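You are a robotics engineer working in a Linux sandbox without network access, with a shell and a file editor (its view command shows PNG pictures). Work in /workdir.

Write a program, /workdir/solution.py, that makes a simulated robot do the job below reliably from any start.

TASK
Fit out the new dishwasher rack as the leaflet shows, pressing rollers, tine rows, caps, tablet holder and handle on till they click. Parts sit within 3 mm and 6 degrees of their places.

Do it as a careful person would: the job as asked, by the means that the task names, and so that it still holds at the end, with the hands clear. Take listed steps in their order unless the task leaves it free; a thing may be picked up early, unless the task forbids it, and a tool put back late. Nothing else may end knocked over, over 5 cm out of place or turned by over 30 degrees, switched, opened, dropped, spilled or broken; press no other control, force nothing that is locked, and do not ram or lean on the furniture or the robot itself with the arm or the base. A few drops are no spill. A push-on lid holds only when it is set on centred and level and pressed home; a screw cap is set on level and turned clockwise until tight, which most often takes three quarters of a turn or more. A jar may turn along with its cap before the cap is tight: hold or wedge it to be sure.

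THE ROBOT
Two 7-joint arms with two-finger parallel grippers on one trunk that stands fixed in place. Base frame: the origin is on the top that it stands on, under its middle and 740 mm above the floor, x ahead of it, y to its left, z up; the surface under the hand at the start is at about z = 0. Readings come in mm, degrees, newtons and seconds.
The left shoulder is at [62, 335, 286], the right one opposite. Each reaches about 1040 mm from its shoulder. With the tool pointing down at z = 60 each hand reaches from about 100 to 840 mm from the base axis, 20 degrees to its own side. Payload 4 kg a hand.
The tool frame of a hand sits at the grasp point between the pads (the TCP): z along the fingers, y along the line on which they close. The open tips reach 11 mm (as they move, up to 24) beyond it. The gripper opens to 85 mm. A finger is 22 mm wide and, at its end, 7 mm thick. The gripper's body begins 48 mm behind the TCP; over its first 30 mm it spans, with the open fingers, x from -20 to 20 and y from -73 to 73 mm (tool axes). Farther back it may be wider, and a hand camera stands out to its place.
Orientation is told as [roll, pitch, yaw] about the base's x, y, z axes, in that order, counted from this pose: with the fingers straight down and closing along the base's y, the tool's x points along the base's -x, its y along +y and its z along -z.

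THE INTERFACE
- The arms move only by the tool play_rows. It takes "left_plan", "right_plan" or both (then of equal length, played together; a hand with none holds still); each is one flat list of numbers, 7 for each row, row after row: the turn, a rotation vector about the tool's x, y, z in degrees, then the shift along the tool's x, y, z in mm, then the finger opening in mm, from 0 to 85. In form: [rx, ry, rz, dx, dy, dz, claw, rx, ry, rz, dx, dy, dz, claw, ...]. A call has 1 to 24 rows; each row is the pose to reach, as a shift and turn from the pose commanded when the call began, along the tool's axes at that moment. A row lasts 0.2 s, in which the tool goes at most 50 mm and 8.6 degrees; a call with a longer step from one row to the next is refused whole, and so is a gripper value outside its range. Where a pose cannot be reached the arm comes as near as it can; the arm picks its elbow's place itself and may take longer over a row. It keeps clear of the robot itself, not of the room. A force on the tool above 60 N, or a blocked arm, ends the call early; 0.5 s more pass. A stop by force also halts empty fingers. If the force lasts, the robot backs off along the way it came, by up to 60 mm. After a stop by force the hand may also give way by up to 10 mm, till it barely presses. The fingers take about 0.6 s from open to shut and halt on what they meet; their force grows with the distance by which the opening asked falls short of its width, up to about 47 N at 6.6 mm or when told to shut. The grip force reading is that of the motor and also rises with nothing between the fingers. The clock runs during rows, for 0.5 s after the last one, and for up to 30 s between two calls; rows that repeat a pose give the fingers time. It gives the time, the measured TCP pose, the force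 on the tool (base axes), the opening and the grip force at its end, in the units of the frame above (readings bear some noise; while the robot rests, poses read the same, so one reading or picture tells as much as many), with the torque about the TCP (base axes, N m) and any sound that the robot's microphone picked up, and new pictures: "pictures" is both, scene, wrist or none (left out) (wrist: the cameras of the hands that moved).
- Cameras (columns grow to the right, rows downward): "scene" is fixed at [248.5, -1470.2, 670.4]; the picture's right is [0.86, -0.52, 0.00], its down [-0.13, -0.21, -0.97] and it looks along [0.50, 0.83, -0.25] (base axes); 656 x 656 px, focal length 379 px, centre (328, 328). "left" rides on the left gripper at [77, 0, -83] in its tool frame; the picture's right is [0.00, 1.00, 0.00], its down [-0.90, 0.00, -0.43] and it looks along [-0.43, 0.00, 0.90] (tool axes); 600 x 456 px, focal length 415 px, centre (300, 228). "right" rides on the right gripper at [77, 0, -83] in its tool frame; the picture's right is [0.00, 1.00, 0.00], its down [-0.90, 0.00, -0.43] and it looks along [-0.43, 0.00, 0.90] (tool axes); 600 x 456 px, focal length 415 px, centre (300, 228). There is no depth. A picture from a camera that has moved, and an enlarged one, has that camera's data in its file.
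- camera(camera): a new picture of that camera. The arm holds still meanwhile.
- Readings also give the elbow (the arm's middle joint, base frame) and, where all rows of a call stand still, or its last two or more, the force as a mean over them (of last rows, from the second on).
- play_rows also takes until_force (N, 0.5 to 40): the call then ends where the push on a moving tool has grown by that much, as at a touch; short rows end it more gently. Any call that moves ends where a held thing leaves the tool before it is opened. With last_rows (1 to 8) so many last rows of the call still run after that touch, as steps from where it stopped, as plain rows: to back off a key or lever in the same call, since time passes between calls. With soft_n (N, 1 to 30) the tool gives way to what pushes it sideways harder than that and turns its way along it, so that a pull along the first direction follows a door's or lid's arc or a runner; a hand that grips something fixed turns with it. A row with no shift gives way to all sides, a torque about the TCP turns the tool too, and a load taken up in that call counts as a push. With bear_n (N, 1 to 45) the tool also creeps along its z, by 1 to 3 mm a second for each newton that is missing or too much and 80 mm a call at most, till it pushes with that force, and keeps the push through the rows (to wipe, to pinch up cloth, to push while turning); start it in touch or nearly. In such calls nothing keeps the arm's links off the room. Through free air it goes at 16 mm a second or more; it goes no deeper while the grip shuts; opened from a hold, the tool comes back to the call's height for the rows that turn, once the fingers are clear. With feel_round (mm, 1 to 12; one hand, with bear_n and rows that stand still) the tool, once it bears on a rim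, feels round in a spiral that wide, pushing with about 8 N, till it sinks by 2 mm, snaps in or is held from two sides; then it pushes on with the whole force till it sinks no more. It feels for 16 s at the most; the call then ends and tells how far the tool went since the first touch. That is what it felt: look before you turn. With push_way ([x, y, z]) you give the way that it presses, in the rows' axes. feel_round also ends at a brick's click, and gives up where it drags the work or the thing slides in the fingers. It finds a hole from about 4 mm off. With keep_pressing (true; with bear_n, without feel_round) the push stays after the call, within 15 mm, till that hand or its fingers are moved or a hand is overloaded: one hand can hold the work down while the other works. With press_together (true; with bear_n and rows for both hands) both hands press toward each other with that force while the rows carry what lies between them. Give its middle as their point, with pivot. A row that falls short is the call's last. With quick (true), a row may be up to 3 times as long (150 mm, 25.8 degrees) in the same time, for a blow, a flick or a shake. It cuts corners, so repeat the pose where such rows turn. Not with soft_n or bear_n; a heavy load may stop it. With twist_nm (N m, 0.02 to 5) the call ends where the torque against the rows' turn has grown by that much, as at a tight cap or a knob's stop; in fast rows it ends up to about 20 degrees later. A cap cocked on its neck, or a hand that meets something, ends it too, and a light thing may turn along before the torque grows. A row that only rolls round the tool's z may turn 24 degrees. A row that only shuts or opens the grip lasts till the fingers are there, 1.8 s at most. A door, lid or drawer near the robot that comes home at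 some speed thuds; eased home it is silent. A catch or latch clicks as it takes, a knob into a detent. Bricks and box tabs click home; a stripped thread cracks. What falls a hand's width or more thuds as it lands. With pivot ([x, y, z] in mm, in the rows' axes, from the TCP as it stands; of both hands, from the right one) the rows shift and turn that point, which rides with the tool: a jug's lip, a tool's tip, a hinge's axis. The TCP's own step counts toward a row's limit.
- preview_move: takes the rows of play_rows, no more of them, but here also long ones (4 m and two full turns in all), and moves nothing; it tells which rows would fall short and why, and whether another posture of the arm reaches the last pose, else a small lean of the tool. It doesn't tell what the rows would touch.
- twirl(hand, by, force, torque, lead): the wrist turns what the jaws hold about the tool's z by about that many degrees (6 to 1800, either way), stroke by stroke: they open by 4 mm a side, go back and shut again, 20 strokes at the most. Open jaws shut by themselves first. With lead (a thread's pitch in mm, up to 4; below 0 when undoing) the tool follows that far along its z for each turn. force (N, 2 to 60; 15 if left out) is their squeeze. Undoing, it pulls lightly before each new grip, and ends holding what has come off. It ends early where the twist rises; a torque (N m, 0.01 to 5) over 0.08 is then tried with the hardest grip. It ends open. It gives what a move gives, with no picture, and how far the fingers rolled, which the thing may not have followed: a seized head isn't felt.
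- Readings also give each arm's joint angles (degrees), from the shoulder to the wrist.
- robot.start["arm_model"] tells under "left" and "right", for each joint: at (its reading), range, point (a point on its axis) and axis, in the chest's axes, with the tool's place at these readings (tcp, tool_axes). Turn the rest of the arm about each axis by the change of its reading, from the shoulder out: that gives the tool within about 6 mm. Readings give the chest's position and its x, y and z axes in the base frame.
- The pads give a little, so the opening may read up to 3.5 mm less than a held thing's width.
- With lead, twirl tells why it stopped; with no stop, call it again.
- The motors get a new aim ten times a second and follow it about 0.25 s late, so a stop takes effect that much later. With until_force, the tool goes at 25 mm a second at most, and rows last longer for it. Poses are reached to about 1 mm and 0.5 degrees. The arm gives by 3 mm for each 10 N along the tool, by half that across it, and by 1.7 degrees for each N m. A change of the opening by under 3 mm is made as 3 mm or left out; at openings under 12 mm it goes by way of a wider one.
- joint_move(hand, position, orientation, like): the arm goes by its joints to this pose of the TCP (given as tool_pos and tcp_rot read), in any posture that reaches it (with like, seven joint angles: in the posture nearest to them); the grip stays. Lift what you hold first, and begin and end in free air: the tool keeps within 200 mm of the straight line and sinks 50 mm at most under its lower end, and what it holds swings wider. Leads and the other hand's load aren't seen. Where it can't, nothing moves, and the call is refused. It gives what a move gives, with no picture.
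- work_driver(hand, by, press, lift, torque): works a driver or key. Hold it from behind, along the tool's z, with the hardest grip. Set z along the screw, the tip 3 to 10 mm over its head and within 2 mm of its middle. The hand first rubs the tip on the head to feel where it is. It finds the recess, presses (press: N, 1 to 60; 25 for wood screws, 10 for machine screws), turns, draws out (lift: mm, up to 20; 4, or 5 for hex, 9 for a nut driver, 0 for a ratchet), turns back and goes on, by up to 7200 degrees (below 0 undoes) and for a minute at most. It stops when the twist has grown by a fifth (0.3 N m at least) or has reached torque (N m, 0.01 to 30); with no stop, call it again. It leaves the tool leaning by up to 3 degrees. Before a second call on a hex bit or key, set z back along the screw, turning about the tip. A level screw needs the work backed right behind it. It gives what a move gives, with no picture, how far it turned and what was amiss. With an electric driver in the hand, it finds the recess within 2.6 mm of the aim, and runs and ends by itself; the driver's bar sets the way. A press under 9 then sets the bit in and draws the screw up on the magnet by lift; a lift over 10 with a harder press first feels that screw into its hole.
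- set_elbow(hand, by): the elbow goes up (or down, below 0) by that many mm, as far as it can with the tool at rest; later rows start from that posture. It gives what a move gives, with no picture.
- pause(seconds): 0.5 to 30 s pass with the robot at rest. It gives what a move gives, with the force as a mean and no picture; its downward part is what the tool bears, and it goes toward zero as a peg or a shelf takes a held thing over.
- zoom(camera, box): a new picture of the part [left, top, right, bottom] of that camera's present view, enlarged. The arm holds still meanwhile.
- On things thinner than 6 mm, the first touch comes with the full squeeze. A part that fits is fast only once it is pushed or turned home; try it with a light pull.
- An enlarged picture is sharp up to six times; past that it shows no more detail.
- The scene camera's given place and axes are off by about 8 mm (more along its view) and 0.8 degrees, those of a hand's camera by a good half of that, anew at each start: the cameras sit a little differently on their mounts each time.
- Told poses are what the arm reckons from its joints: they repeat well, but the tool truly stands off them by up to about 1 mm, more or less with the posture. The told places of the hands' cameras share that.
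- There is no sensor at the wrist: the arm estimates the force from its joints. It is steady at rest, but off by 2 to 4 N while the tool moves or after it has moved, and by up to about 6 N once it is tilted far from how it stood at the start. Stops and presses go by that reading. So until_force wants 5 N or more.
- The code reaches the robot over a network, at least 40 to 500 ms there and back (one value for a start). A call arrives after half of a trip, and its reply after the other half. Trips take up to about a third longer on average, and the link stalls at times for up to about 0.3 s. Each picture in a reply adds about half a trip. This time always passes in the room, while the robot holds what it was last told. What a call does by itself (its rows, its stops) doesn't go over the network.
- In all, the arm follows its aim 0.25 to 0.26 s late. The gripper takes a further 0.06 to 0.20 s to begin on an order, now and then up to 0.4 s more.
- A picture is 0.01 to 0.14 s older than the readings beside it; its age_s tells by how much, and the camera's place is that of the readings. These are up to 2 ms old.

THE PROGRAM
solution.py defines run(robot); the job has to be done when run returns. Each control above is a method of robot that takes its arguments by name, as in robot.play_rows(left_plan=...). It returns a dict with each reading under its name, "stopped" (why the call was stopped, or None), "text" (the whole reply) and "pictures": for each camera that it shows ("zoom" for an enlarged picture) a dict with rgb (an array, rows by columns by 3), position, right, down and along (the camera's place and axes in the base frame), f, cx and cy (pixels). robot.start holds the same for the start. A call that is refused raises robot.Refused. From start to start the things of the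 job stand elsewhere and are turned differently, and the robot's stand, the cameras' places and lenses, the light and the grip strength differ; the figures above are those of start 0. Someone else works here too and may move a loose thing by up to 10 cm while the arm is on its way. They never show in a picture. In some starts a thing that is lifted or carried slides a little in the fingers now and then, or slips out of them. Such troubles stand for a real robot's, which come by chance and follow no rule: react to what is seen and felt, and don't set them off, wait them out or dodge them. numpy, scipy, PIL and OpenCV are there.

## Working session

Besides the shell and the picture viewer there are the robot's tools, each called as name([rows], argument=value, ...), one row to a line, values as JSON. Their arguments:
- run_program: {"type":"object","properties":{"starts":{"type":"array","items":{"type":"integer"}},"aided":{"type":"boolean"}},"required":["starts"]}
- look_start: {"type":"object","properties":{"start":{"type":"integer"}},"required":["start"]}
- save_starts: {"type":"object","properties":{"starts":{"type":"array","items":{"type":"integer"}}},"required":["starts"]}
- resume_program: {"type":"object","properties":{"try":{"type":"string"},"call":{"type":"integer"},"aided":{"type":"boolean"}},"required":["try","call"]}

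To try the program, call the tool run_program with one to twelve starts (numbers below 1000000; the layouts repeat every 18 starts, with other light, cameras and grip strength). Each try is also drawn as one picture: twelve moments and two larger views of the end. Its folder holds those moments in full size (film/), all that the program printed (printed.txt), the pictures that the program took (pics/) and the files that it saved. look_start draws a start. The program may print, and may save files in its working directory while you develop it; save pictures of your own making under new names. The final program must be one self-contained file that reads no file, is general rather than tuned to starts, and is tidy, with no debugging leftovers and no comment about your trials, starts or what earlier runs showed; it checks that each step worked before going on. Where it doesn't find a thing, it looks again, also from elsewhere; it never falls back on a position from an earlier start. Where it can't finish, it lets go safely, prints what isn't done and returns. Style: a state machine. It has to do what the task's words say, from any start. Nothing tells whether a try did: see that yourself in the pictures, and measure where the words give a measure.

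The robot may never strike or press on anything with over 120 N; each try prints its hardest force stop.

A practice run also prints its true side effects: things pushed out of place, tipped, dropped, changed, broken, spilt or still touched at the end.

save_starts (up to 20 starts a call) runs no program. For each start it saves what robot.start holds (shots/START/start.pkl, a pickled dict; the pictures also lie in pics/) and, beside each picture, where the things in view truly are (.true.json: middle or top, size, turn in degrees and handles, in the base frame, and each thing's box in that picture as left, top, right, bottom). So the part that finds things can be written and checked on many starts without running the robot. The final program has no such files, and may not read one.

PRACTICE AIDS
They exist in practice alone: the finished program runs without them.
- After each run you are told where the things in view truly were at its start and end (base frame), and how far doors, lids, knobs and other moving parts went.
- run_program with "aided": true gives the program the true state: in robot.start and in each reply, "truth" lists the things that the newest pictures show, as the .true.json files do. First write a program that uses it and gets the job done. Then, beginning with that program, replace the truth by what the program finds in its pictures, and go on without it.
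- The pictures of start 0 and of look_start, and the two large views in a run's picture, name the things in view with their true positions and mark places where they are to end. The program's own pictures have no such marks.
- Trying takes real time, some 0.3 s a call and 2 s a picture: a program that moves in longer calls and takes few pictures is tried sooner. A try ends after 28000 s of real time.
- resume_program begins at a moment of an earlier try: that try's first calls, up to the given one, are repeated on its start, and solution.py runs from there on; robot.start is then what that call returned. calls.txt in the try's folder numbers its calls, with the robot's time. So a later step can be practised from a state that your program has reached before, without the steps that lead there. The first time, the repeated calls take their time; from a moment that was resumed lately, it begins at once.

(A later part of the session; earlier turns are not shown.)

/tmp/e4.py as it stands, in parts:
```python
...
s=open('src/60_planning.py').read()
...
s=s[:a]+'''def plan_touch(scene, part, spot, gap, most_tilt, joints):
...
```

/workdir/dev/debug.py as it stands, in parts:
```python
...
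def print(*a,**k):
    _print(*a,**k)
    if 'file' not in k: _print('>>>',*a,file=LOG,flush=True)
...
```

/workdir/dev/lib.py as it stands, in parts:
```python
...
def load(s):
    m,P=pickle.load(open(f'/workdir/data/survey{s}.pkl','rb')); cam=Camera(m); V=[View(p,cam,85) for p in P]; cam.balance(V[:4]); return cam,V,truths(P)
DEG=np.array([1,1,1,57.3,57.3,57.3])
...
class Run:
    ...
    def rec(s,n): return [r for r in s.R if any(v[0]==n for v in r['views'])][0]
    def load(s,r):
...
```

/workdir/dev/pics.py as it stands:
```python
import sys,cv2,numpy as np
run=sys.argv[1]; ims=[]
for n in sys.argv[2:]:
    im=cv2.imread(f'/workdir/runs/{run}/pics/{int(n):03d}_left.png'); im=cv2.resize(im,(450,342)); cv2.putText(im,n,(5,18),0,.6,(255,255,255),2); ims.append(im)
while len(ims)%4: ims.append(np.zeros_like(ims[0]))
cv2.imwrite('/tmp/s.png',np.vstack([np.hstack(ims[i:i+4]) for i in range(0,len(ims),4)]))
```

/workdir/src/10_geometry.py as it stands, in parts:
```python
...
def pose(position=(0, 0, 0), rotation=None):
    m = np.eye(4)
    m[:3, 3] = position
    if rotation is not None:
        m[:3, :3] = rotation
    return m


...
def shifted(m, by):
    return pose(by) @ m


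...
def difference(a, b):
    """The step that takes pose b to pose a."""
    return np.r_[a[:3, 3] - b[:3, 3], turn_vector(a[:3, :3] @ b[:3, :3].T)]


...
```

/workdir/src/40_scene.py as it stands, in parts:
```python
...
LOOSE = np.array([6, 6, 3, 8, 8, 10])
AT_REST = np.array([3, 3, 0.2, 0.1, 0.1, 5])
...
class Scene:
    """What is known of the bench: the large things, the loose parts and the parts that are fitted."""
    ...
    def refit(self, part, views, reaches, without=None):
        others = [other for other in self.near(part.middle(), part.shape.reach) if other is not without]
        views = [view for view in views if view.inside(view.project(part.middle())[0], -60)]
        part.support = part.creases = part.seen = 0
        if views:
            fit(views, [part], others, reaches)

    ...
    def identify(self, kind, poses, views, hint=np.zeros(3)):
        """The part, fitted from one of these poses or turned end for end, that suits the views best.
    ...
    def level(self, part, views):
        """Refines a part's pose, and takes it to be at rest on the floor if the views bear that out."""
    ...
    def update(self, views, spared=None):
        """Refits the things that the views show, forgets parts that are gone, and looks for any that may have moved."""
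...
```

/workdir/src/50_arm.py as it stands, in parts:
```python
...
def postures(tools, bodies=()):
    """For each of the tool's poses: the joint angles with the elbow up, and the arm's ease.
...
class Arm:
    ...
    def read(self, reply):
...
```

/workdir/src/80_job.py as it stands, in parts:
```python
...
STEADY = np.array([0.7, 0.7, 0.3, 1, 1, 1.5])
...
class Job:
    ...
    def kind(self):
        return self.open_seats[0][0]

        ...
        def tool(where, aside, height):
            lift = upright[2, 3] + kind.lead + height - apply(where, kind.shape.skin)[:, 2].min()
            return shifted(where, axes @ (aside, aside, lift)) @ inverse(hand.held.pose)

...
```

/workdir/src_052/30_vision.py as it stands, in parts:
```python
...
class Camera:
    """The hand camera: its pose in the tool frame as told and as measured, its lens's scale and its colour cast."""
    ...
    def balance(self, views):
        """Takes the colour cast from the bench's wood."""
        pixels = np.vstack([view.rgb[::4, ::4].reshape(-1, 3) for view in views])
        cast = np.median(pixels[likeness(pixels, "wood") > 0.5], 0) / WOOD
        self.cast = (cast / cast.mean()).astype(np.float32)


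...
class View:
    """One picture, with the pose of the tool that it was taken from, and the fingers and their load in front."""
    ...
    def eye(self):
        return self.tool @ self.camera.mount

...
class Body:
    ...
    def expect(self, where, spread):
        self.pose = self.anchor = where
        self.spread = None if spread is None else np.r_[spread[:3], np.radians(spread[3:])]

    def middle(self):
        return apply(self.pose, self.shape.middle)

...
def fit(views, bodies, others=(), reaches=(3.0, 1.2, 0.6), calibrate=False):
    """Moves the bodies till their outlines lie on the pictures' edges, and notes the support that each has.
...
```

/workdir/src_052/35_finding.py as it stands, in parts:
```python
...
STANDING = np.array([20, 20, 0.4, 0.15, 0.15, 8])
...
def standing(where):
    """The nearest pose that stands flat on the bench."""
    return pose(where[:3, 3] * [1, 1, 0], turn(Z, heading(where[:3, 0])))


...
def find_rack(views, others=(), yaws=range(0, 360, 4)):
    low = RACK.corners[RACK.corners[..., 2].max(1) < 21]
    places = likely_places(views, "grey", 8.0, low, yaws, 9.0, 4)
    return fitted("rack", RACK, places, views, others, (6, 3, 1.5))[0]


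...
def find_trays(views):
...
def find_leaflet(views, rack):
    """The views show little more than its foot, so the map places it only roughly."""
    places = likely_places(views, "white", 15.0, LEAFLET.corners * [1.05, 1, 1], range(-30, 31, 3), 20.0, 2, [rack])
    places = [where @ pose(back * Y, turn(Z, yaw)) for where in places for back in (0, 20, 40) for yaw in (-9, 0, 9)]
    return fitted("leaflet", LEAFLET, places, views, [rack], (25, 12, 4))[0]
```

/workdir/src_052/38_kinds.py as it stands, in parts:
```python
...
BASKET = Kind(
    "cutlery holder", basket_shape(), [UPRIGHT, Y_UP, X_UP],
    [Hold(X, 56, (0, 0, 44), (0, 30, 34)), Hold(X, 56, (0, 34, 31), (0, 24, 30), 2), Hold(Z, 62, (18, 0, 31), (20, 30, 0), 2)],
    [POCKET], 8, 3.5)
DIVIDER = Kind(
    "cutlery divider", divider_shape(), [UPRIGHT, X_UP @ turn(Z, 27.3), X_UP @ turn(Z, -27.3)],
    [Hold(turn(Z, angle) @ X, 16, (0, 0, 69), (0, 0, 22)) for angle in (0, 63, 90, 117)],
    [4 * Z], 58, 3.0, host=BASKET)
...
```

```bash
cd /workdir; ls runs/057_start166/pics | grep left.png | sed 's/_left.png//' | sort -n | tail -112 | tr '\n' ' '; L=$(ls runs/057_start166/pics | grep left.png | sed 's/_left.png//' | sort -n | tail -104 | head -40 | awk 'NR<=8 || NR>28' | tr '\n' ' '); python3 dev/pics.py 057_start166 $L
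```

```text
1132 1145 1147 1158 1167 1172 1196 1205 1214 1216 1224 1232 1236 1245 1253 1255 1264 1272 1275 1284 1293 1295 1303 1312 1323 1325 1334 1341 1344 1347 1356 1364 1372 1381 1383 1385 1393 1402 1410 1419 1422 1424 1433 1441 1449 1458 1461 1463 1472 1480 1490 1499 1501 1503 1512 1520 1522 1530 1538 1546 1556 1558 1566 1575 1577 1579 1587 1595 1597 1606 1614 1622 1631 1633 1642 1651 1653 1655 1664 1672 1674 1682 1690 1700 1709 1712 1720 1730 1733 1735 1743 1750 1762 1764 1773 1780 1782 1788 1793 1797 1808 1818 1822 1827 1841 1852 1857 1862 1871 1873 1884 1886 
```

View /tmp/s.png

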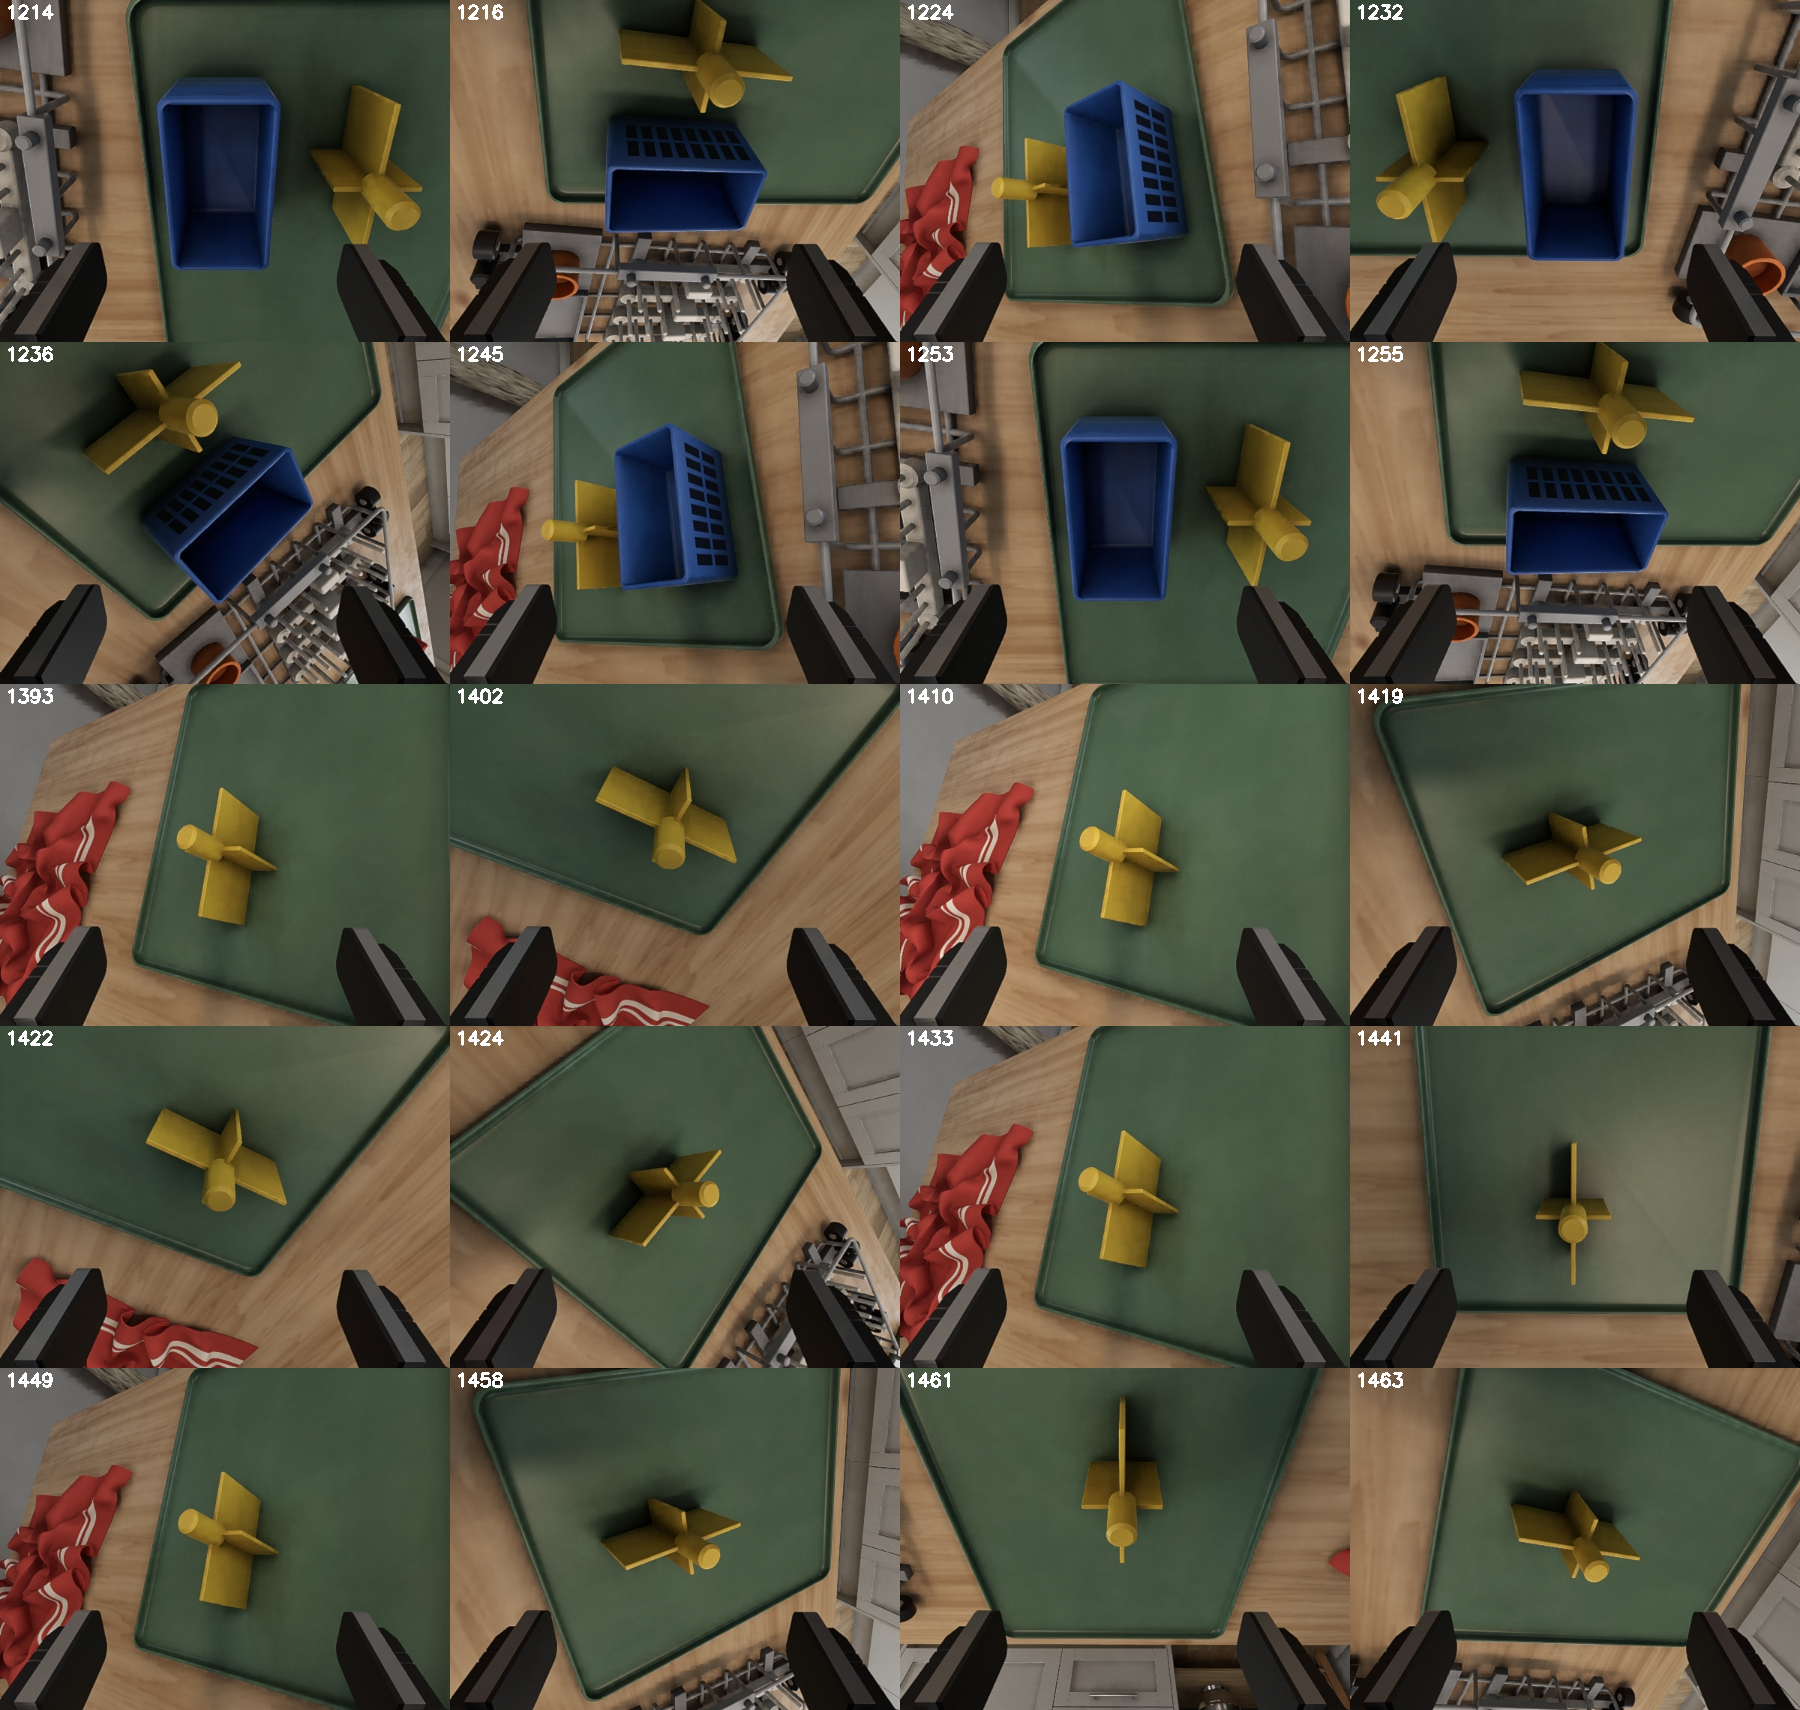

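```bash
cd /workdir && cat src/30_vision.py
```

```text
# ---------------------------------------------------------------- seeing

def ramp(v, low, high):
    return np.clip((v - low) / (high - low), 0, 1)


# For each colour: the ranges of log(red / green), log(green / blue) and brightness, each with soft ends.
ANY = (-999, -998, 998, 999)
COLOURS = {
    "grey": ((-0.14, -0.07, 0.06, 0.11), (-0.25, -0.15, 0.03, 0.10), (30, 60, 998, 999)),
    "white": ((-0.13, -0.06, 0.06, 0.10), (-0.12, -0.05, 0.07, 0.13), (70, 125, 998, 999)),
    "black": ((-0.14, -0.08, 0.08, 0.13), (-0.28, -0.19, 0.07, 0.11), (-2, -1, 90, 170)),
    "red": ((0.22, 0.42, 9, 10), (-0.3, -0.15, 0.19, 0.28), ANY),
    "orange": ((0.22, 0.36, 0.95, 1.1), (0.18, 0.30, 9, 10), ANY),
    "yellow": ((-0.15, -0.03, 0.24, 0.34), (0.32, 0.48, 9, 10), ANY),
    "teal": ((-9, -8, -0.40, -0.27), (-0.2, -0.08, 0.12, 0.2), ANY),
    "blue": (ANY, (-9, -8, -0.28, -0.14), ANY),
    "green": ((-0.42, -0.32, -0.06, 0.0), (0.02, 0.08, 0.3, 0.4), ANY),
    "wood": ((0.02, 0.06, 0.32, 0.40), (0.06, 0.10, 0.42, 0.50), (60, 90, 998, 999)),
}
WOOD = np.array([172.0, 147.0, 118.0])


def likeness(rgb, colour):
    """From 0 to 1, how well each pixel suits a colour. Black may take on a tint from its surroundings."""
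    red, green, blue = np.moveaxis(np.log(np.maximum(rgb, 0) + (40 if colour == "black" else 8)), -1, 0)
    suits = 1.0
    for value, (a, b, c, d) in zip((red - green, green - blue, rgb.mean(-1)), COLOURS[colour]):
        suits = suits * np.minimum(ramp(value, a, b), ramp(value, d, c))
    return suits


def on_bench(points):
    local = (points @ BENCH_AXES)[..., :2]
    return ((local > BENCH_LOW) & (local < BENCH_HIGH)).all(-1)


def silhouette(hulls, size):
    """A picture, from 0 to 1, of convex pieces that are given by their pixels."""
    canvas = np.zeros((size[1], size[0]), np.uint8)
    for hull in np.round(np.clip(hulls, -2e4, 2e4) * 16).astype(np.int32):
        cv2.fillConvexPoly(canvas, cv2.convexHull(hull), 1, cv2.LINE_8, 4)
    return canvas.astype(np.float32)


def match_outline(evidence, stencil, blur):
    """At each place, how well the evidence fills the stencil and ends at its border: 1 is best."""
    kernel = stencil - cv2.GaussianBlur(stencil, (0, 0), blur)
    return cv2.matchTemplate(evidence, kernel / (kernel * stencil).sum(), cv2.TM_CCORR)


def hidden_from(eye, points, things):
    """Which points lie behind any of the things, each of which is a shape and its pose."""
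    hidden, rays, grow = np.zeros(len(points), bool), unit(points - eye), 0.8
    for shape, place in things:
        back, middle = inverse(place), apply(place, shape.middle) - eye
        near = ~hidden & (np.linalg.norm(np.cross(rays, middle), axis=1) < shape.reach + grow)
        if near.any():
            hidden[near] = shape.shell.entries(apply(back, eye), apply(back, points[near]), -grow).min(0) < 1
    return hidden


def disc(radius):
    return cv2.getStructuringElement(cv2.MORPH_ELLIPSE, (2 * round(radius) + 1,) * 2)


class Camera:
    """The hand camera: its pose in the tool frame as told and as measured, its lens's scale and its colour cast."""

    def __init__(self, mount):
        self.told, self.mount = mount, mount
        self.lens, self.cast = 1.0, np.ones(3, np.float32)

    def balance(self, views):
        """Takes the colour cast from the bench's wood."""
        pixels = np.vstack([view.rgb[::4, ::4].reshape(-1, 3) for view in views])
        cast = np.median(pixels[likeness(pixels, "wood") > 0.5], 0) / WOOD
        self.cast = (cast / cast.mean()).astype(np.float32)


def picture_pose(picture):
    axes = np.column_stack([picture["right"], picture["down"], picture["along"]])
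    return pose(picture["position"], Rotation.from_matrix(axes).as_matrix())


class View:
    """One picture, with the pose of the tool that it was taken from, and the fingers and their load in front."""

    def __init__(self, picture, camera, gap, held=None):
        self.camera = camera
        self.told = self.tool = picture_pose(picture) @ inverse(camera.told)
        self.rgb = cv2.GaussianBlur(picture["rgb"].astype(np.float32), (0, 0), 0.7)
        self.focal, self.centre = picture["f"], np.array([picture["cx"], picture["cy"]]) - 0.5
        self.size = np.array(self.rgb.shape[1::-1])
        self.foreground = [Body("fingers", finger_shape(round(gap)), np.eye(4), in_hand=True)] + ([held] if held else [])

    @property
    def f(self):
        return self.focal * self.camera.lens

    def eye(self):
        return self.tool @ self.camera.mount

    def place(self, body):
        return self.tool @ body.pose if body.in_hand else body.pose

    def project(self, points):
        local = apply(inverse(self.eye()), points)
        depth = np.maximum(local[..., 2], 1.0)
        return local[..., :2] / depth[..., None] * self.f + self.centre, depth

    def inside(self, pixels, border=2):
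        return ((pixels > border) & (pixels < self.size - 1 - border)).all(-1)

    def rays(self, pixels):
        flat = (np.asarray(pixels, float) - self.centre) / self.f
        return np.concatenate([flat, np.ones_like(flat[..., :1])], -1) @ self.eye()[:3, :3].T

    def on_level(self, pixels, height):
        """Where the rays through these pixels meet a level plane."""
        rays, origin = self.rays(pixels), self.eye()[:3, 3]
        return origin + rays * ((height - origin[2]) / np.minimum(rays[..., 2:], -1e-3))

    def colours(self, pixels):
        """The colours, freed of the cast, at a 2-d array of pixels."""
        found = cv2.remap(self.rgb, pixels.astype(np.float32), None, cv2.INTER_LINEAR, borderMode=cv2.BORDER_REPLICATE)
        return found / self.camera.cast

    def suits(self, colour):
        return likeness(self.rgb / self.camera.cast, colour).astype(np.float32)

    def covered(self, bodies, grow=0.0):
        """The pixels that the bodies take up, and those within so many pixels of them."""
        hulls = [self.project(apply(self.place(body), body.shape.corners)) for body in bodies]
        mask = silhouette([h for pixels, depth in hulls for h in pixels[depth.max(1) > 1]] or np.zeros((0, 1, 2)), self.size)
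        return cv2.dilate(mask, disc(grow)) > 0

    def spill(self, body, other):
        """Where a body reaches beyond another and the fingers: the areas, in square mm, of its own colour and of the rest."""
        scale = self.f / self.project(apply(self.place(other), other.shape.middle))[1]
        suits = self.suits(body.shape.colour)[self.covered([body]) & ~self.covered([other, self.foreground[0]], 0.7 * scale)]
        return suits.sum() / scale ** 2, (1 - suits).sum() / scale ** 2

    def hidden(self, points, bodies):
        return hidden_from(self.eye()[:3, 3], points, [(body.shape, self.place(body)) for body in bodies])

    def shows(self, body, others):
        """The share of a body that lies in the picture with nothing before it."""
        points = apply(self.place(body), body.shape.skin[::max(1, len(body.shape.skin) // 60)])
        others = [other for other in [*others, *self.foreground] if other is not body]
        return (self.inside(self.project(points)[0]) & ~self.hidden(points, others)).mean()

    def unevenness(self, body, mark, others):
        """How uneven the light is within a mark on a body, or None if the view does not show the mark."""
        centre, normal, radius, _ = mark
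        place, ticks = self.place(body), np.linspace(-1, 1, 13)
        grid = np.array([(a, b, 1) for a in ticks for b in ticks if a * a + b * b < 1.1])
        points = apply(place, centre + radius * grid[:, :2] @ frame_along(normal)[:, :2].T)
        pixels = self.project(points)[0]
        clear = self.inside(pixels) & ~self.hidden(points, [*others, *self.foreground])
        if clear.mean() < 0.7 or unit(self.eye()[:3, 3] - apply(place, centre)) @ place[:3, :3] @ normal < 0.3:
            return None
        light = self.colours(pixels[None, clear]).sum(-1)[0]
        return (light - grid[clear] @ np.linalg.lstsq(grid[clear], light, rcond=None)[0]).std() / (light.mean() + 30)


def merit(body, views, others):
    """How well a fitted pose suits the views: by the outline, the creases, and holes and closed faces where they belong."""
    found = {True: [], False: []}
    for view, mark in itertools.product(views, body.shape.marks):
        value = view.unevenness(body, mark, others)
        found[mark[3]] += [] if value is None else [value]
    holes, faces = (np.mean(found[is_hole] or [0.08]) for is_hole in (True, False))
    return body.support * min(body.seen / 15, 1) + 0.25 * body.creases + float(np.clip(holes - faces, -0.2, 0.2))


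class Body:
    """A shape at a pose, in the base frame or in the hand. A fit holds it near its anchor, by its spread."""

    def __init__(self, kind, shape, where, spread=None, in_hand=False):
        self.kind, self.shape, self.in_hand = kind, shape, in_hand
        self.support, self.creases, self.seen = 0.0, 0.0, 0
        self.is_sure, self.is_turned, self.setbacks, self.seat = False, False, 0, None
        self.expect(where, spread)

    def expect(self, where, spread):
        self.pose = self.anchor = where
        self.spread = None if spread is None else np.r_[spread[:3], np.radians(spread[3:])]

    def middle(self):
        return apply(self.pose, self.shape.middle)

    def skin(self):
        return apply(self.pose, self.shape.skin)

    def distance(self, points):
        return self.shape.distance(apply(inverse(self.pose), points))


class Outline:
    """The edge points of a body that a view shows, and the picture's edges on the lines across them."""

    def __init__(self, view, body, others, reach):
        self.view, self.body, shape, place = view, body, body.shape, view.place(body)
        eye = apply(inverse(place), view.eye()[:3, 3])
        local, out, rim, crease = shape.edge_points(eye)
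        ray = unit(local - eye)
        dotted = np.isin(shape.piece, shape.dots)
        shown = (rim | crease) & (np.abs((ray * shape.tangent).sum(1)) < 0.95) & ~(dotted & ((ray * shape.face_a).sum(1) > -0.3))
        index = np.flatnonzero(shown & view.inside(view.project(apply(place, local))[0], 4))
        entries = shape.entries(eye, local[index], 0.15)
        entries[shape.piece[index], np.arange(len(index))] = np.inf
        index = index[entries.min(0) > 1]
        index = index[~view.hidden(apply(place, local[index]), [b for b in others if b is not body])]
        self.index, self.points = index, apply(place, local[index])
        beside = local[index] + (0.6 + 0.45 * shape.radius[index] * (shape.side[index] == 0))[:, None] * out[index]
        self.dotted = dotted[index]
        self.outer = rim[index] & np.isinf(shape.entries(eye, beside).min(0)) | self.dotted
        self.pixels, depth = view.project(self.points)
        self.scale = view.f / depth
        along, outward = (view.project(apply(place, local[index] + 0.1 * v[index]))[0] - self.pixels
                          for v in (shape.tangent, out))
        self.normal = unit(along[:, ::-1] * [1, -1])
        self.normal *= np.where((self.normal * outward).sum(1) < 0, -1, 1)[:, None]
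        self.pull = (self.normal @ view.eye()[:3, :2].T
                     - ((self.pixels - view.centre) * self.normal).sum(1)[:, None] / view.f * view.eye()[:3, 2])
        self.pull *= self.scale[:, None]
        if len(index):
            self.search(reach)

    def search(self, reach):
        """Finds the likeliest edges on each line: their offsets in pixels and their weights."""
        half = int(min(reach * np.median(self.scale), 90)) + 6
        line = self.pixels[:, None] + np.arange(-half, half + 1)[:, None] * self.normal[:, None]
        aside = 1.3 * self.normal[:, None, ::-1] * [1, -1]
        colour = sum(self.view.colours(line + k * aside) for k in (-1, 0, 1)) / 3
        level = np.sqrt(colour + 6)
        slope = np.zeros(colour.shape[:2])
        slope[:, 1:-1] = np.linalg.norm(level[:, 2:] - level[:, :-2], axis=2)
        own = np.where(self.dotted[:, None], ramp(colour.mean(2), 55, 110), likeness(colour, self.body.shape.colour))
        inner, beyond = np.maximum(np.roll(own, 2, 1), np.roll(own, 3, 1)), np.roll(own, -2, 1)
        fitting = np.where(self.outer[:, None], (0.15 + 0.85 * inner) * (1 - 0.65 * beyond), 0.02 + 0.5 * inner * beyond)
        before, after = np.roll(slope, 1, 1), np.roll(slope, -1, 1)
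        weight = slope ** 2 / (slope ** 2 + 0.3) * fitting * (slope >= before) * (slope > after)
        weight[:, :2] = weight[:, -2:] = 0
        weight *= self.view.inside(line, 1)
        offset = np.arange(-half, half + 1) + 0.5 * (after - before) / np.maximum(2 * slope - before - after, 1e-3)
        best = np.argsort(-weight, 1)[:, :5]
        self.offset, self.weight = np.take_along_axis(offset, best, 1), np.take_along_axis(weight, best, 1)

    def motion(self, centre, axes=np.eye(3)):
        """How far each point moves along its line for a step about this centre, along these axes."""
        return np.hstack([self.pull @ axes, np.cross(self.points - centre, self.pull) @ axes])

    def match(self, moved, width):
        """For points moved by so many pixels: the offset of the edge that each is drawn to, and how firmly."""
        width = np.maximum(width * self.scale, 0.8)
        share = self.weight * np.exp(-0.5 * ((self.offset - moved[:, None]) / width[:, None]) ** 2)
        total = share.sum(1)
        return (share * self.offset).sum(1) / (total + 1e-9), total / (total + 0.15) / np.maximum(width, 0.2 * self.scale) ** 2, total

    def backing(self, moved):
        """For each point of the outer outline, from 0 to 1, how plainly an edge lies there."""
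        options = [np.minimum(self.match(moved + swell, 0.35)[2][self.outer] / 0.4, 1) for swell in (-0.5, 0, 0.5)]
        return max(options, key=np.sum)

    def creases(self, moved):
        """The same for each point of the edges within the outline."""
        return np.minimum(self.match(moved, 0.35)[2][~self.outer] / 0.25, 1)


def fit(views, bodies, others=(), reaches=(3.0, 1.2, 0.6), calibrate=False):
    """Moves the bodies till their outlines lie on the pictures' edges, and notes the support that each has.

    Blur may swell or shrink a whole outline a little, which the fit allows for. With calibrate, the camera's
    mount and lens and the small errors of the arm at each view are found along with the bodies.
    """
    camera = views[0].camera
    mount, size = 6 * len(bodies), 6 * len(bodies) + (7 + 6 * len(views) if calibrate else 0)
    for reach in reaches:
        lines = []
        for v, view in enumerate(views):
            for b, body in enumerate(bodies):
                line = Outline(view, body, [*bodies, *others, *view.foreground], reach)
                if len(line.index) < 6:
                    continue
                rows, eye = np.zeros((len(line.index), size)), view.eye()
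                axes = view.tool[:3, :3] if body.in_hand else np.eye(3)
                rows[:, 6 * b:6 * b + 6] = line.motion(view.place(body)[:3, 3], axes)
                if calibrate:
                    rows[:, mount:mount + 6] = -line.motion(eye[:3, 3], view.tool[:3, :3])
                    rows[:, mount + 6 * v + 6:mount + 6 * v + 12] = -line.motion(view.tool[:3, 3])
                    rows[:, -1] = ((line.pixels - view.centre) * line.normal).sum(1)
                lines.append((line, rows))
        priors = [(difference(body.anchor, body.pose), body.spread) for body in bodies]
        if calibrate:
            priors.append((difference(camera.told, camera.mount), MOUNT_SPREAD))
            priors += [(difference(view.told, view.tool), ARM_SPREAD) for view in views]
            priors.append(([1 - camera.lens], [LENS_SPREAD]))
        home, firmness = np.concatenate([p[0] for p in priors]), np.concatenate([p[1] for p in priors]) ** -2.0
        step = np.zeros(size)
        for width in reach * np.array([0.6, 0.6, 0.45, 0.45, 0.3, 0.3, 0.2, 0.2]):
            normal, right = np.diag(firmness), firmness * home
            for line, rows in lines:
                target, firm, _ = line.match(rows @ step, width)
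                firm = firm * min(1.0, 120 / len(firm))
                swell = firm * line.outer / math.sqrt((firm * line.outer).sum() + SWELL_SPREAD ** -2)
                normal = normal + rows.T @ (rows * firm[:, None]) - np.outer(swell @ rows, swell @ rows)
                right = right + rows.T @ (firm * target) - (swell @ rows) * (swell @ target)
            step = np.linalg.solve(normal, right)
        for b, body in enumerate(bodies):
            body.pose = nudged(body.pose, step[6 * b:6 * b + 6])
            outer, inner = (np.concatenate([np.zeros(3)] + [measure(line, rows @ step) for line, rows in lines if line.body is body])
                            for measure in (Outline.backing, Outline.creases))
            body.support, body.creases, body.seen = float(outer.mean()), float(inner.mean()), len(outer) - 3
        if calibrate:
            camera.mount, camera.lens = nudged(camera.mount, step[mount:mount + 6]), camera.lens + step[-1]
            for v, view in enumerate(views):
                view.tool = nudged(view.tool, step[mount + 6 * v + 6:mount + 6 * v + 12])


LENS_SPREAD, SWELL_SPREAD = 0.01, 0.4
MOUNT_SPREAD = np.r_[4.0, 4.0, 7.0, np.radians([0.6, 0.6, 0.6])]
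ARM_SPREAD = np.r_[0.4, 0.4, 0.4, np.radians([0.06, 0.06, 0.06])]
```

```bash
cd /workdir && cat src/35_finding.py | sed -n 1,82p; cat > dev/off.py <<'E'
exec(open('/workdir/dev/lib.py').read())
np.set_printoptions(precision=2,suppress=True,linewidth=200)
class Off:
    def __init__(s,run,first=0):
        s.dir=f'/workdir/runs/{run}/pics'; s.ns=sorted(int(f.split('/')[-1].split('_')[0]) for f in _g.glob(s.dir+'/*_left.png'))
        told=pickle.load(open('/workdir/runs/052_start139/rec.pkl','rb'))[0]['cam'][0]
        s.cam=Camera(told); ns=s.ns[1+first:9+first]; V=[s.view(n) for n in ns]; s.cam.balance(V[:4]); s.V=V
        rack=find_rack(V[:4]); rack.expect(standing(rack.pose),STANDING); fit(V,[rack],(),(18,10,5,2.5,1.2,.6),calibrate=True)
        s.rack=rack; s.S=Scene(rack,find_trays(V[:4]),find_leaflet(V[:4],rack)); rack.is_sure=True; s.S.update(V[:4])
        print('cam',difference(s.cam.mount,s.cam.told)*DEG,s.cam.lens,'rack',rack.middle(),rack.support,s.cam.cast)
    def view(s,n,gap=85):
        f=f'{s.dir}/{n:03d}_left.'; j=json.load(open(f+'json')); j['rgb']=cv2.imread(f+'png')[...,::-1]; v=View(j,s.cam,gap); v.n=n; return v
E
cat > /tmp/o.py <<'E'
exec(open('/workdir/dev/off.py').read())
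o=Off('057_start166'); S=o.S
for b in S.loose:
    if b.kind in (BASKET,DIVIDER): print(b.kind.name,b.middle(),b.support)
d=[b for b in S.loose if b.kind is DIVIDER][0]; S.loose=[]
ns=[n for n in o.ns if 1360<n<1790]
p0=d.pose
for n in ns[:30]:
    v=o.view(n); d.expect(p0,LOOSE); S.refit(d,[v],(5,2.5,1.2,.6)); a=(d.middle(),d.support,d.pose[:3,2])
    d.expect(p0,STEADY); S.refit(d,[v],(2.5,1.2,.6)); print(n,v.eye()[:3,3].round(),*a,'| steady',d.middle(),round(d.support,2))
E
python3 /tmp/o.py
```

```text
# ---------------------------------------------------------------- finding the large things

MAP_CELL = 2.5
STANDING = np.array([20, 20, 0.4, 0.15, 0.15, 8])
SURE, LIKELY, FAINT, GONE = 0.66, 0.6, 0.45, 0.33
PLENTY = 120


def standing(where):
    """The nearest pose that stands flat on the bench."""
    return pose(where[:3, 3] * [1, 1, 0], turn(Z, heading(where[:3, 0])))


def bench_map(views, colour, height, others):
    """How well each spot of the bench, as the views show it at this height, suits a colour; other things do not count."""
    ticks = [np.arange(low - 250, high + 250, MAP_CELL) for low, high in zip(BENCH_LOW, BENCH_HIGH)]
    spots = np.stack([*np.meshgrid(*ticks), np.full((len(ticks[1]), len(ticks[0])), height)], -1) @ BENCH_AXES.T
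    total, count = 0.0, 0.3
    for view in views:
        pixels = view.project(spots)[0].astype(np.float32)
        clear = (~view.covered(view.foreground, 4)).astype(np.float32)
        total = total + cv2.remap(view.suits(colour) * clear * ~view.covered(others, 4), pixels, None, cv2.INTER_LINEAR)
        count = count + cv2.remap(clear, pixels, None, cv2.INTER_LINEAR)
    return (total / count).astype(np.float32), spots


def likely_places(views, colour, height, footprint, yaws, blur, most, others=()):
    """The poses on the bench at which a footprint, given as convex pieces, matches the views best."""
    evidence, spots = bench_map(views, colour, height, others)
    half = int((np.linalg.norm(footprint[..., :2], axis=-1).max() + 3 * blur) / MAP_CELL)
    evidence = cv2.copyMakeBorder(evidence, *[half] * 4, cv2.BORDER_CONSTANT)
    peaks = []
    for yaw in yaws:
        stencil = silhouette((footprint @ turn(Z, yaw).T)[..., :2] / MAP_CELL + half, (2 * half + 1,) * 2)
        score = match_outline(evidence, stencil, blur / MAP_CELL) * on_bench(spots)
        for _ in range(2):
            _, best, _, (column, row) = cv2.minMaxLoc(score)
            peaks.append((best, pose(spots[row, column] * [1, 1, 0], BENCH_AXES @ turn(Z, yaw))))
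            cv2.circle(score, (column, row), half, 0, -1)
    places = []
    for _, where in sorted(peaks, key=lambda peak: -peak[0]):
        if len(places) < most and all(apart(where, other) > (80, 0) or apart(where, other)[1] > 30 for other in places):
            places.append(where)
    return places


def fitted(name, shape, places, views, others=(), reaches=(10, 4, 1.5)):
    """A body at each of these places after a fit, the best supported first."""
    bodies = [Body(name, shape, where, STANDING) for where in places]
    for body in bodies:
        fit(views, [body], others, reaches)
    return sorted(bodies, key=lambda body: -body.support)


def find_rack(views, others=(), yaws=range(0, 360, 4)):
    low = RACK.corners[RACK.corners[..., 2].max(1) < 21]
    places = likely_places(views, "grey", 8.0, low, yaws, 9.0, 4)
    return fitted("rack", RACK, places, views, others, (6, 3, 1.5))[0]


def has_stayed(rack, views):
    """Whether each view that shows much of the rack shows it at its pose; it may have been moved between them."""
    probes = [fitted("rack", RACK, [rack.pose], [view], (), (0.6,))[0] for view in views]
    return rack.support > SURE and all(probe.support > SURE or probe.seen < 4 * PLENTY for probe in probes)


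def find_trays(views):
    places = likely_places(views, "green", TRAY_RIM, TRAY.corners, range(-90, 90, 3), 15.0, 4)
    trays = []
    for tray in fitted("tray", TRAY, places, views):
        if tray.support > 0.5 and all(apart(tray.pose, other.pose)[0] > 200 for other in trays):
            trays.append(tray)
    return trays


def find_leaflet(views, rack):
    """The views show little more than its foot, so the map places it only roughly."""
    places = likely_places(views, "white", 15.0, LEAFLET.corners * [1.05, 1, 1], range(-30, 31, 3), 20.0, 2, [rack])
    places = [where @ pose(back * Y, turn(Z, yaw)) for where in places for back in (0, 20, 40) for yaw in (-9, 0, 9)]
    return fitted("leaflet", LEAFLET, places, views, [rack], (25, 12, 4))[0]
cam [ 0.37  1.1   5.49 -0.04 -0.1  -0.1 ] 1.0018687647992177 rack [516.63 379.92  43.88] 0.9358769306253852 [1.06 1.   0.94]
cutlery holder [666.15 515.57  34.  ] 0.878694160093256
cutlery divider [725.77 575.26  43.77] 0.9457446565156707
1364 [787. 599. 239.] [725.11 576.58  44.68] 0.9344218621856617 [-0.  0.  1.] | steady [724.86 576.5   43.88] 0.93
1372 [597. 524. 219.] [725.27 579.56  45.44] 0.9658052168223207 [-0. -0.  1.] | steady [726.06 579.88  44.31] 0.96
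1381 [725. 703. 230.] [726.21 577.18  46.26] 0.9275476872426898 [-0.01  0.    1.  ] | steady [726.25 575.6   43.99] 0.93
1383 [786. 599. 239.] [725.22 576.27  44.61] 0.945684294504745 [-0.  0.  1.] | steady [724.99 576.19  43.87] 0.93
1385 [725. 703. 230.] [726.02 577.03  46.54] 0.9190108781499043 [-0.01  0.    1.  ] | steady [726.11 575.24  43.98] 0.93
1393 [597. 524. 218.] [725.33 579.46  45.3 ] 0.9658341495391344 [-0. -0.  1.] | steady [726.05 579.74  44.28] 0.96
1402 [696. 494. 219.] [725.77 576.52  45.84] 0.9754917454615134 [0.   0.01 1.  ] | steady [725.98 577.11  44.29] 0.98
1410 [596. 523. 219.] [725.05 579.26  45.67] 0.9658215788289432 [-0.01 -0.    1.  ] | steady [726.   579.65  44.33] 0.96
1419 [724. 703. 229.] [726.07 576.87  46.09] 0.9219245232181476 [-0.01  0.    1.  ] | steady [726.1  575.41  43.97] 0.93
1422 [697. 493. 218.] [725.92 576.62  45.45] 0.9752901147333017 [0.   0.01 1.  ] | steady [726.09 577.09  44.24] 0.97
1424 [724. 703. 233.] [726.21 577.24  45.99] 0.9174292436445385 [-0.01  0.    1.  ] | steady [726.27 575.75  43.83] 0.93
1433 [596. 524. 218.] [725.24 579.51  45.56] 0.965142000404576 [-0.01 -0.    1.  ] | steady [726.11 579.87  44.33] 0.96
1441 [760. 543. 248.] [725.93 576.98  46.24] 0.930660332438438 [0.   0.01 1.  ] | steady [725.55 577.37  43.97] 0.94
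1449 [597. 524. 218.] [725.34 579.77  45.26] 0.9657431240178943 [-0. -0.  1.] | steady [726.02 580.03  44.28] 0.96
1458 [725. 703. 230.] [726.26 577.09  46.22] 0.9248458999737352 [-0.01  0.    1.  ] | steady [726.3  575.56  44.  ] 0.93
1461 [654. 651. 208.] [726.35 576.55  45.72] 0.9555737282342103 [-0.01  0.    1.  ] | steady [727.1  575.78  44.02] 0.95
1463 [724. 704. 230.] [726.03 576.65  46.26] 0.9176315523652966 [-0.01  0.    1.  ] | steady [726.06 575.13  44.05] 0.94
1472 [598. 525. 219.] [725.25 579.25  45.58] 0.9723310760157127 [-0.01 -0.    1.  ] | steady [726.13 579.6   44.32] 0.97
1480 [653. 650. 210.] [726.54 576.55  45.55] 0.9530801741864453 [-0.01  0.    1.  ] | steady [727.17 575.88  44.06] 0.95
1490 [597. 524. 219.] [724.45 579.48  44.8 ] 0.9705949197336469 [-0.01 -0.    1.  ] | steady [724.95 579.67  44.09] 0.97
1499 [725. 702. 230.] [726.25 577.01  46.21] 0.9228415714187476 [-0.01  0.    1.  ] | steady [726.29 575.47  43.98] 0.92
1501 [761. 543. 246.] [725.85 576.75  46.57] 0.9225748952895602 [0.   0.01 1.  ] | steady [725.38 577.17  44.03] 0.92
1503 [726. 704. 228.] [726.12 577.35  45.95] 0.924193593810308 [-0.01  0.    1.  ] | steady [726.2  575.81  43.83] 0.93
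1512 [597. 526. 216.] [725.2  579.27  45.5 ] 0.9722232278829139 [-0. -0.  1.] | steady [726.05 579.6   44.3 ] 0.97
1520 [736. 612. 255.] [725.15 576.24  45.08] 0.9551247163051481 [-0.  0.  1.] | steady [725.11 576.    43.87] 0.95
1522 [724. 703. 230.] [726.13 576.43  46.11] 0.901533914729227 [-0.01  0.    1.  ] | steady [726.18 575.    44.02] 0.93
1530 [597. 524. 218.] [725.21 579.52  45.52] 0.9653498556719342 [-0. -0.  1.] | steady [726.05 579.86  44.32] 0.96
1538 [736. 612. 254.] [725.41 576.28  44.81] 0.9513624745718283 [-0.  0.  1.] | steady [725.38 576.09  43.84] 0.95
1546 [597. 523. 218.] [725.23 579.27  45.43] 0.9664565904994278 [-0. -0.  1.] | steady [726.03 579.59  44.29] 0.96
1556 [725. 702. 231.] [726.22 577.03  46.29] 0.9215641618280647 [-0.01  0.    1.  ] | steady [726.25 575.47  43.99] 0.92
```

```bash
cd /workdir && cat > /tmp/o.py <<'E'
exec(open('/workdir/dev/off.py').read())
o=Off('057_start166'); S=o.S
for v in o.V: print(v.n,postures(v.told[None])[0][0].round(),difference(v.tool,v.told)*DEG)
d=[b for b in S.loose if b.kind is DIVIDER][0]; k=[b for b in S.loose if b.kind is BASKET][0]; S.loose=[]
p0=shifted(d.pose,np.array([726,576,45])-d.middle()); k0=shifted(k.pose,np.array([667,516,35])-k.middle())
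for b,p,ns in ((k,k0,[1205,1214,1216,1224,1232,1236,1245,1253]),(d,p0,[1364,1372,1381,1402,1441,1461,1520,1764,1773,1780,1782])):
  for n in ns:
    v=o.view(n); b.expect(p,AT_REST); S.refit(b,[v],(5,2.5,1.2,.6)); j,e=postures(v.tool[None],S.tall); print(n,j[0].round(),e.round(),difference(b.pose,p)*DEG,round(b.support,2))
for ns in ([1364,1372],[1385,1393],[1764,1773]):
    V=[o.view(n) for n in ns]; f=S.identify(DIVIDER,[p0],V); print(ns,f.middle(),f.support); S.level(f,V); print('  level',f.middle(),f.support)
E
python3 /tmp/o.py; cat runs/057_start166/pics/1372_left.json
```

```text
cam [ 0.37  1.1   5.49 -0.04 -0.1  -0.1 ] 1.0018687647992177 rack [516.63 379.92  43.88] 0.9358769306253852 [1.06 1.   0.94]
5 [-14.  48.   0.  22.  13.  87. -29.] [ 0.06 -0.22  0.03 -0.02 -0.    0.03]
9 [  2.  15.   0.  79.  20.  70. -52.] [-0.03  0.08  0.07  0.01  0.01  0.  ]
12 [ 36.   0.   0.  96.  25.  80. -85.] [ 0.29  0.19  0.07  0.03 -0.05  0.01]
16 [  77.    7.    0.   89.   21.   98. -121.] [ 0.24 -0.08  0.09 -0.01 -0.05 -0.02]
20 [  13.   28.    0.   77.   19.   90. -154.] [ 0.02  0.04 -0.01  0.   -0.01 -0.02]
25 [ 5. 27.  0. 76.  5. 75. 28.] [-0.03 -0.02  0.1   0.02  0.01  0.  ]
27 [-15.  27.   0.  76.  -4.  74. -18.] [-0.59  0.1  -0.39  0.04  0.06 -0.01]
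31 [  16.   57.    0.   56.   25.  100. -137.] [ 0.04 -0.1   0.12 -0.   -0.01 -0.02]
1205 [-39.  38.   0. 122.  68. -39.  29.] [51.] [-0.22  4.55  0.09  0.2  -0.13  0.09] 0.96
1214 [ -17.   54.    0.   55.   -0.   72. -117.] [39.] [-0.27  0.64  0.39 -0.05 -0.01  0.02] 0.97
1216 [-28.  64.   0.  30. -14.  93. -25.] [18.] [-0.94  0.13  0.42 -0.15  0.18  0.08] 0.92
1224 [-40.  38.   0. 121.  69. -39.  28.] [47.] [-0.39  4.32  0.08  0.25 -0.08  0.2 ] 0.98
1232 [-17.  53.   0.  56.   0.  71.  62.] [40.] [-0.63  1.23  0.57  0.07  0.11  0.18] 0.95
1236 [-38.  65.   0.  38. -32.  89.  28.] [22.] [-0.86  0.54  0.51 -0.2   0.16 -0.02] 0.9
1245 [-40.  38.   0. 121.  68. -39.  28.] [48.] [-0.55  4.45  0.11  0.25 -0.07  0.22] 0.98
1253 [ -17.   53.    0.   55.   -0.   72. -118.] [39.] [ 0.19  0.76  0.43 -0.06 -0.04  0.04] 0.97
1364 [-21.  58.   0.  41.  -0.  73.   2.] [38.] [-0.77  0.53 -0.03 -0.11 -0.06  0.01] 0.93
1372 [-40.  43.   0. 112.  64. -39.  16.] [40.] [-0.41  3.67  0.03 -0.02 -0.05  0.22] 0.97
1381 [-38.  57.   0.  50. -31.  70.  12.] [41.] [ 0.26  0.45  0.11 -0.03 -0.12  0.09] 0.93
1402 [-18.  62.   0.  33.   6.  81. 125.] [24.] [-0.11  0.73  0.1  -0.1  -0.04  0.11] 0.97
1441 [-27.  60.   0.  37. -15.  78.  74.] [31.] [-0.19  1.2   0.06 -0.15 -0.05  0.14] 0.93
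1461 [ -27.   61.    0.   36.  -15.   79. -106.] [30.] [ 0.71  0.19 -0.02 -0.02 -0.1   0.06] 0.96
1520 [-12.  54.   0.  54.  22.  63. -69.] [48.] [-0.88  0.24  0.01 -0.04 -0.02 -0.01] 0.95
1764 [10. 43.  0. 89. 29. 85. 31.] [26.] [0. 0. 0. 0. 0. 0.] 0
1773 [ 9. 49.  0. 91. 29. 78. 28.] [33.] [0. 0. 0. 0. 0. 0.] 0
1780 [  -2.    9.    0.  129.   27.   32. -126.] [34.] [0. 0. 0. 0. 0. 0.] 0
1782 [ 24.  24.   0. 121.  48.  53. -99.] [55.] [0. 0. 0. 0. 0. 0.] 0
[1364, 1372] [725.19 577.74  47.16] 0.5713245640771072
  level [726.01 576.81  47.17] 0.6550298691879279
[1385, 1393] [724.34 579.04  46.69] 0.7390214807944158
  level [724.46 579.07  46.22] 0.7261980878923026
[1764, 1773] [726. 576.  45.] 0
  level [726. 576.  45.] 0
{"position": [593.2, 525.4, 222.3], "right": [-0.4668, -0.683, -0.5618], "down": [-0.6717, 0.687, -0.2772], "along": [0.5753, 0.248, -0.7794], "f": 415.2, "cx": 300.0, "cy": 228.0, "age_s": 0.043}
```

```bash
cd /workdir && L=$(ls runs/057_start164/pics | grep left.png | sed 's/_left.png//' | sort -n | tail -58 | head -28 | tr '\n' ' '); echo $L; python3 dev/pics.py 057_start164 $L
```

```text
1199 1204 1209 1222 1224 1237 1245 1250 1255 1260 1264 1275 1277 1288 1297 1302 1307 1312 1315 1317 1320 1324 1329 1341 1343 1354 1365 1370
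```

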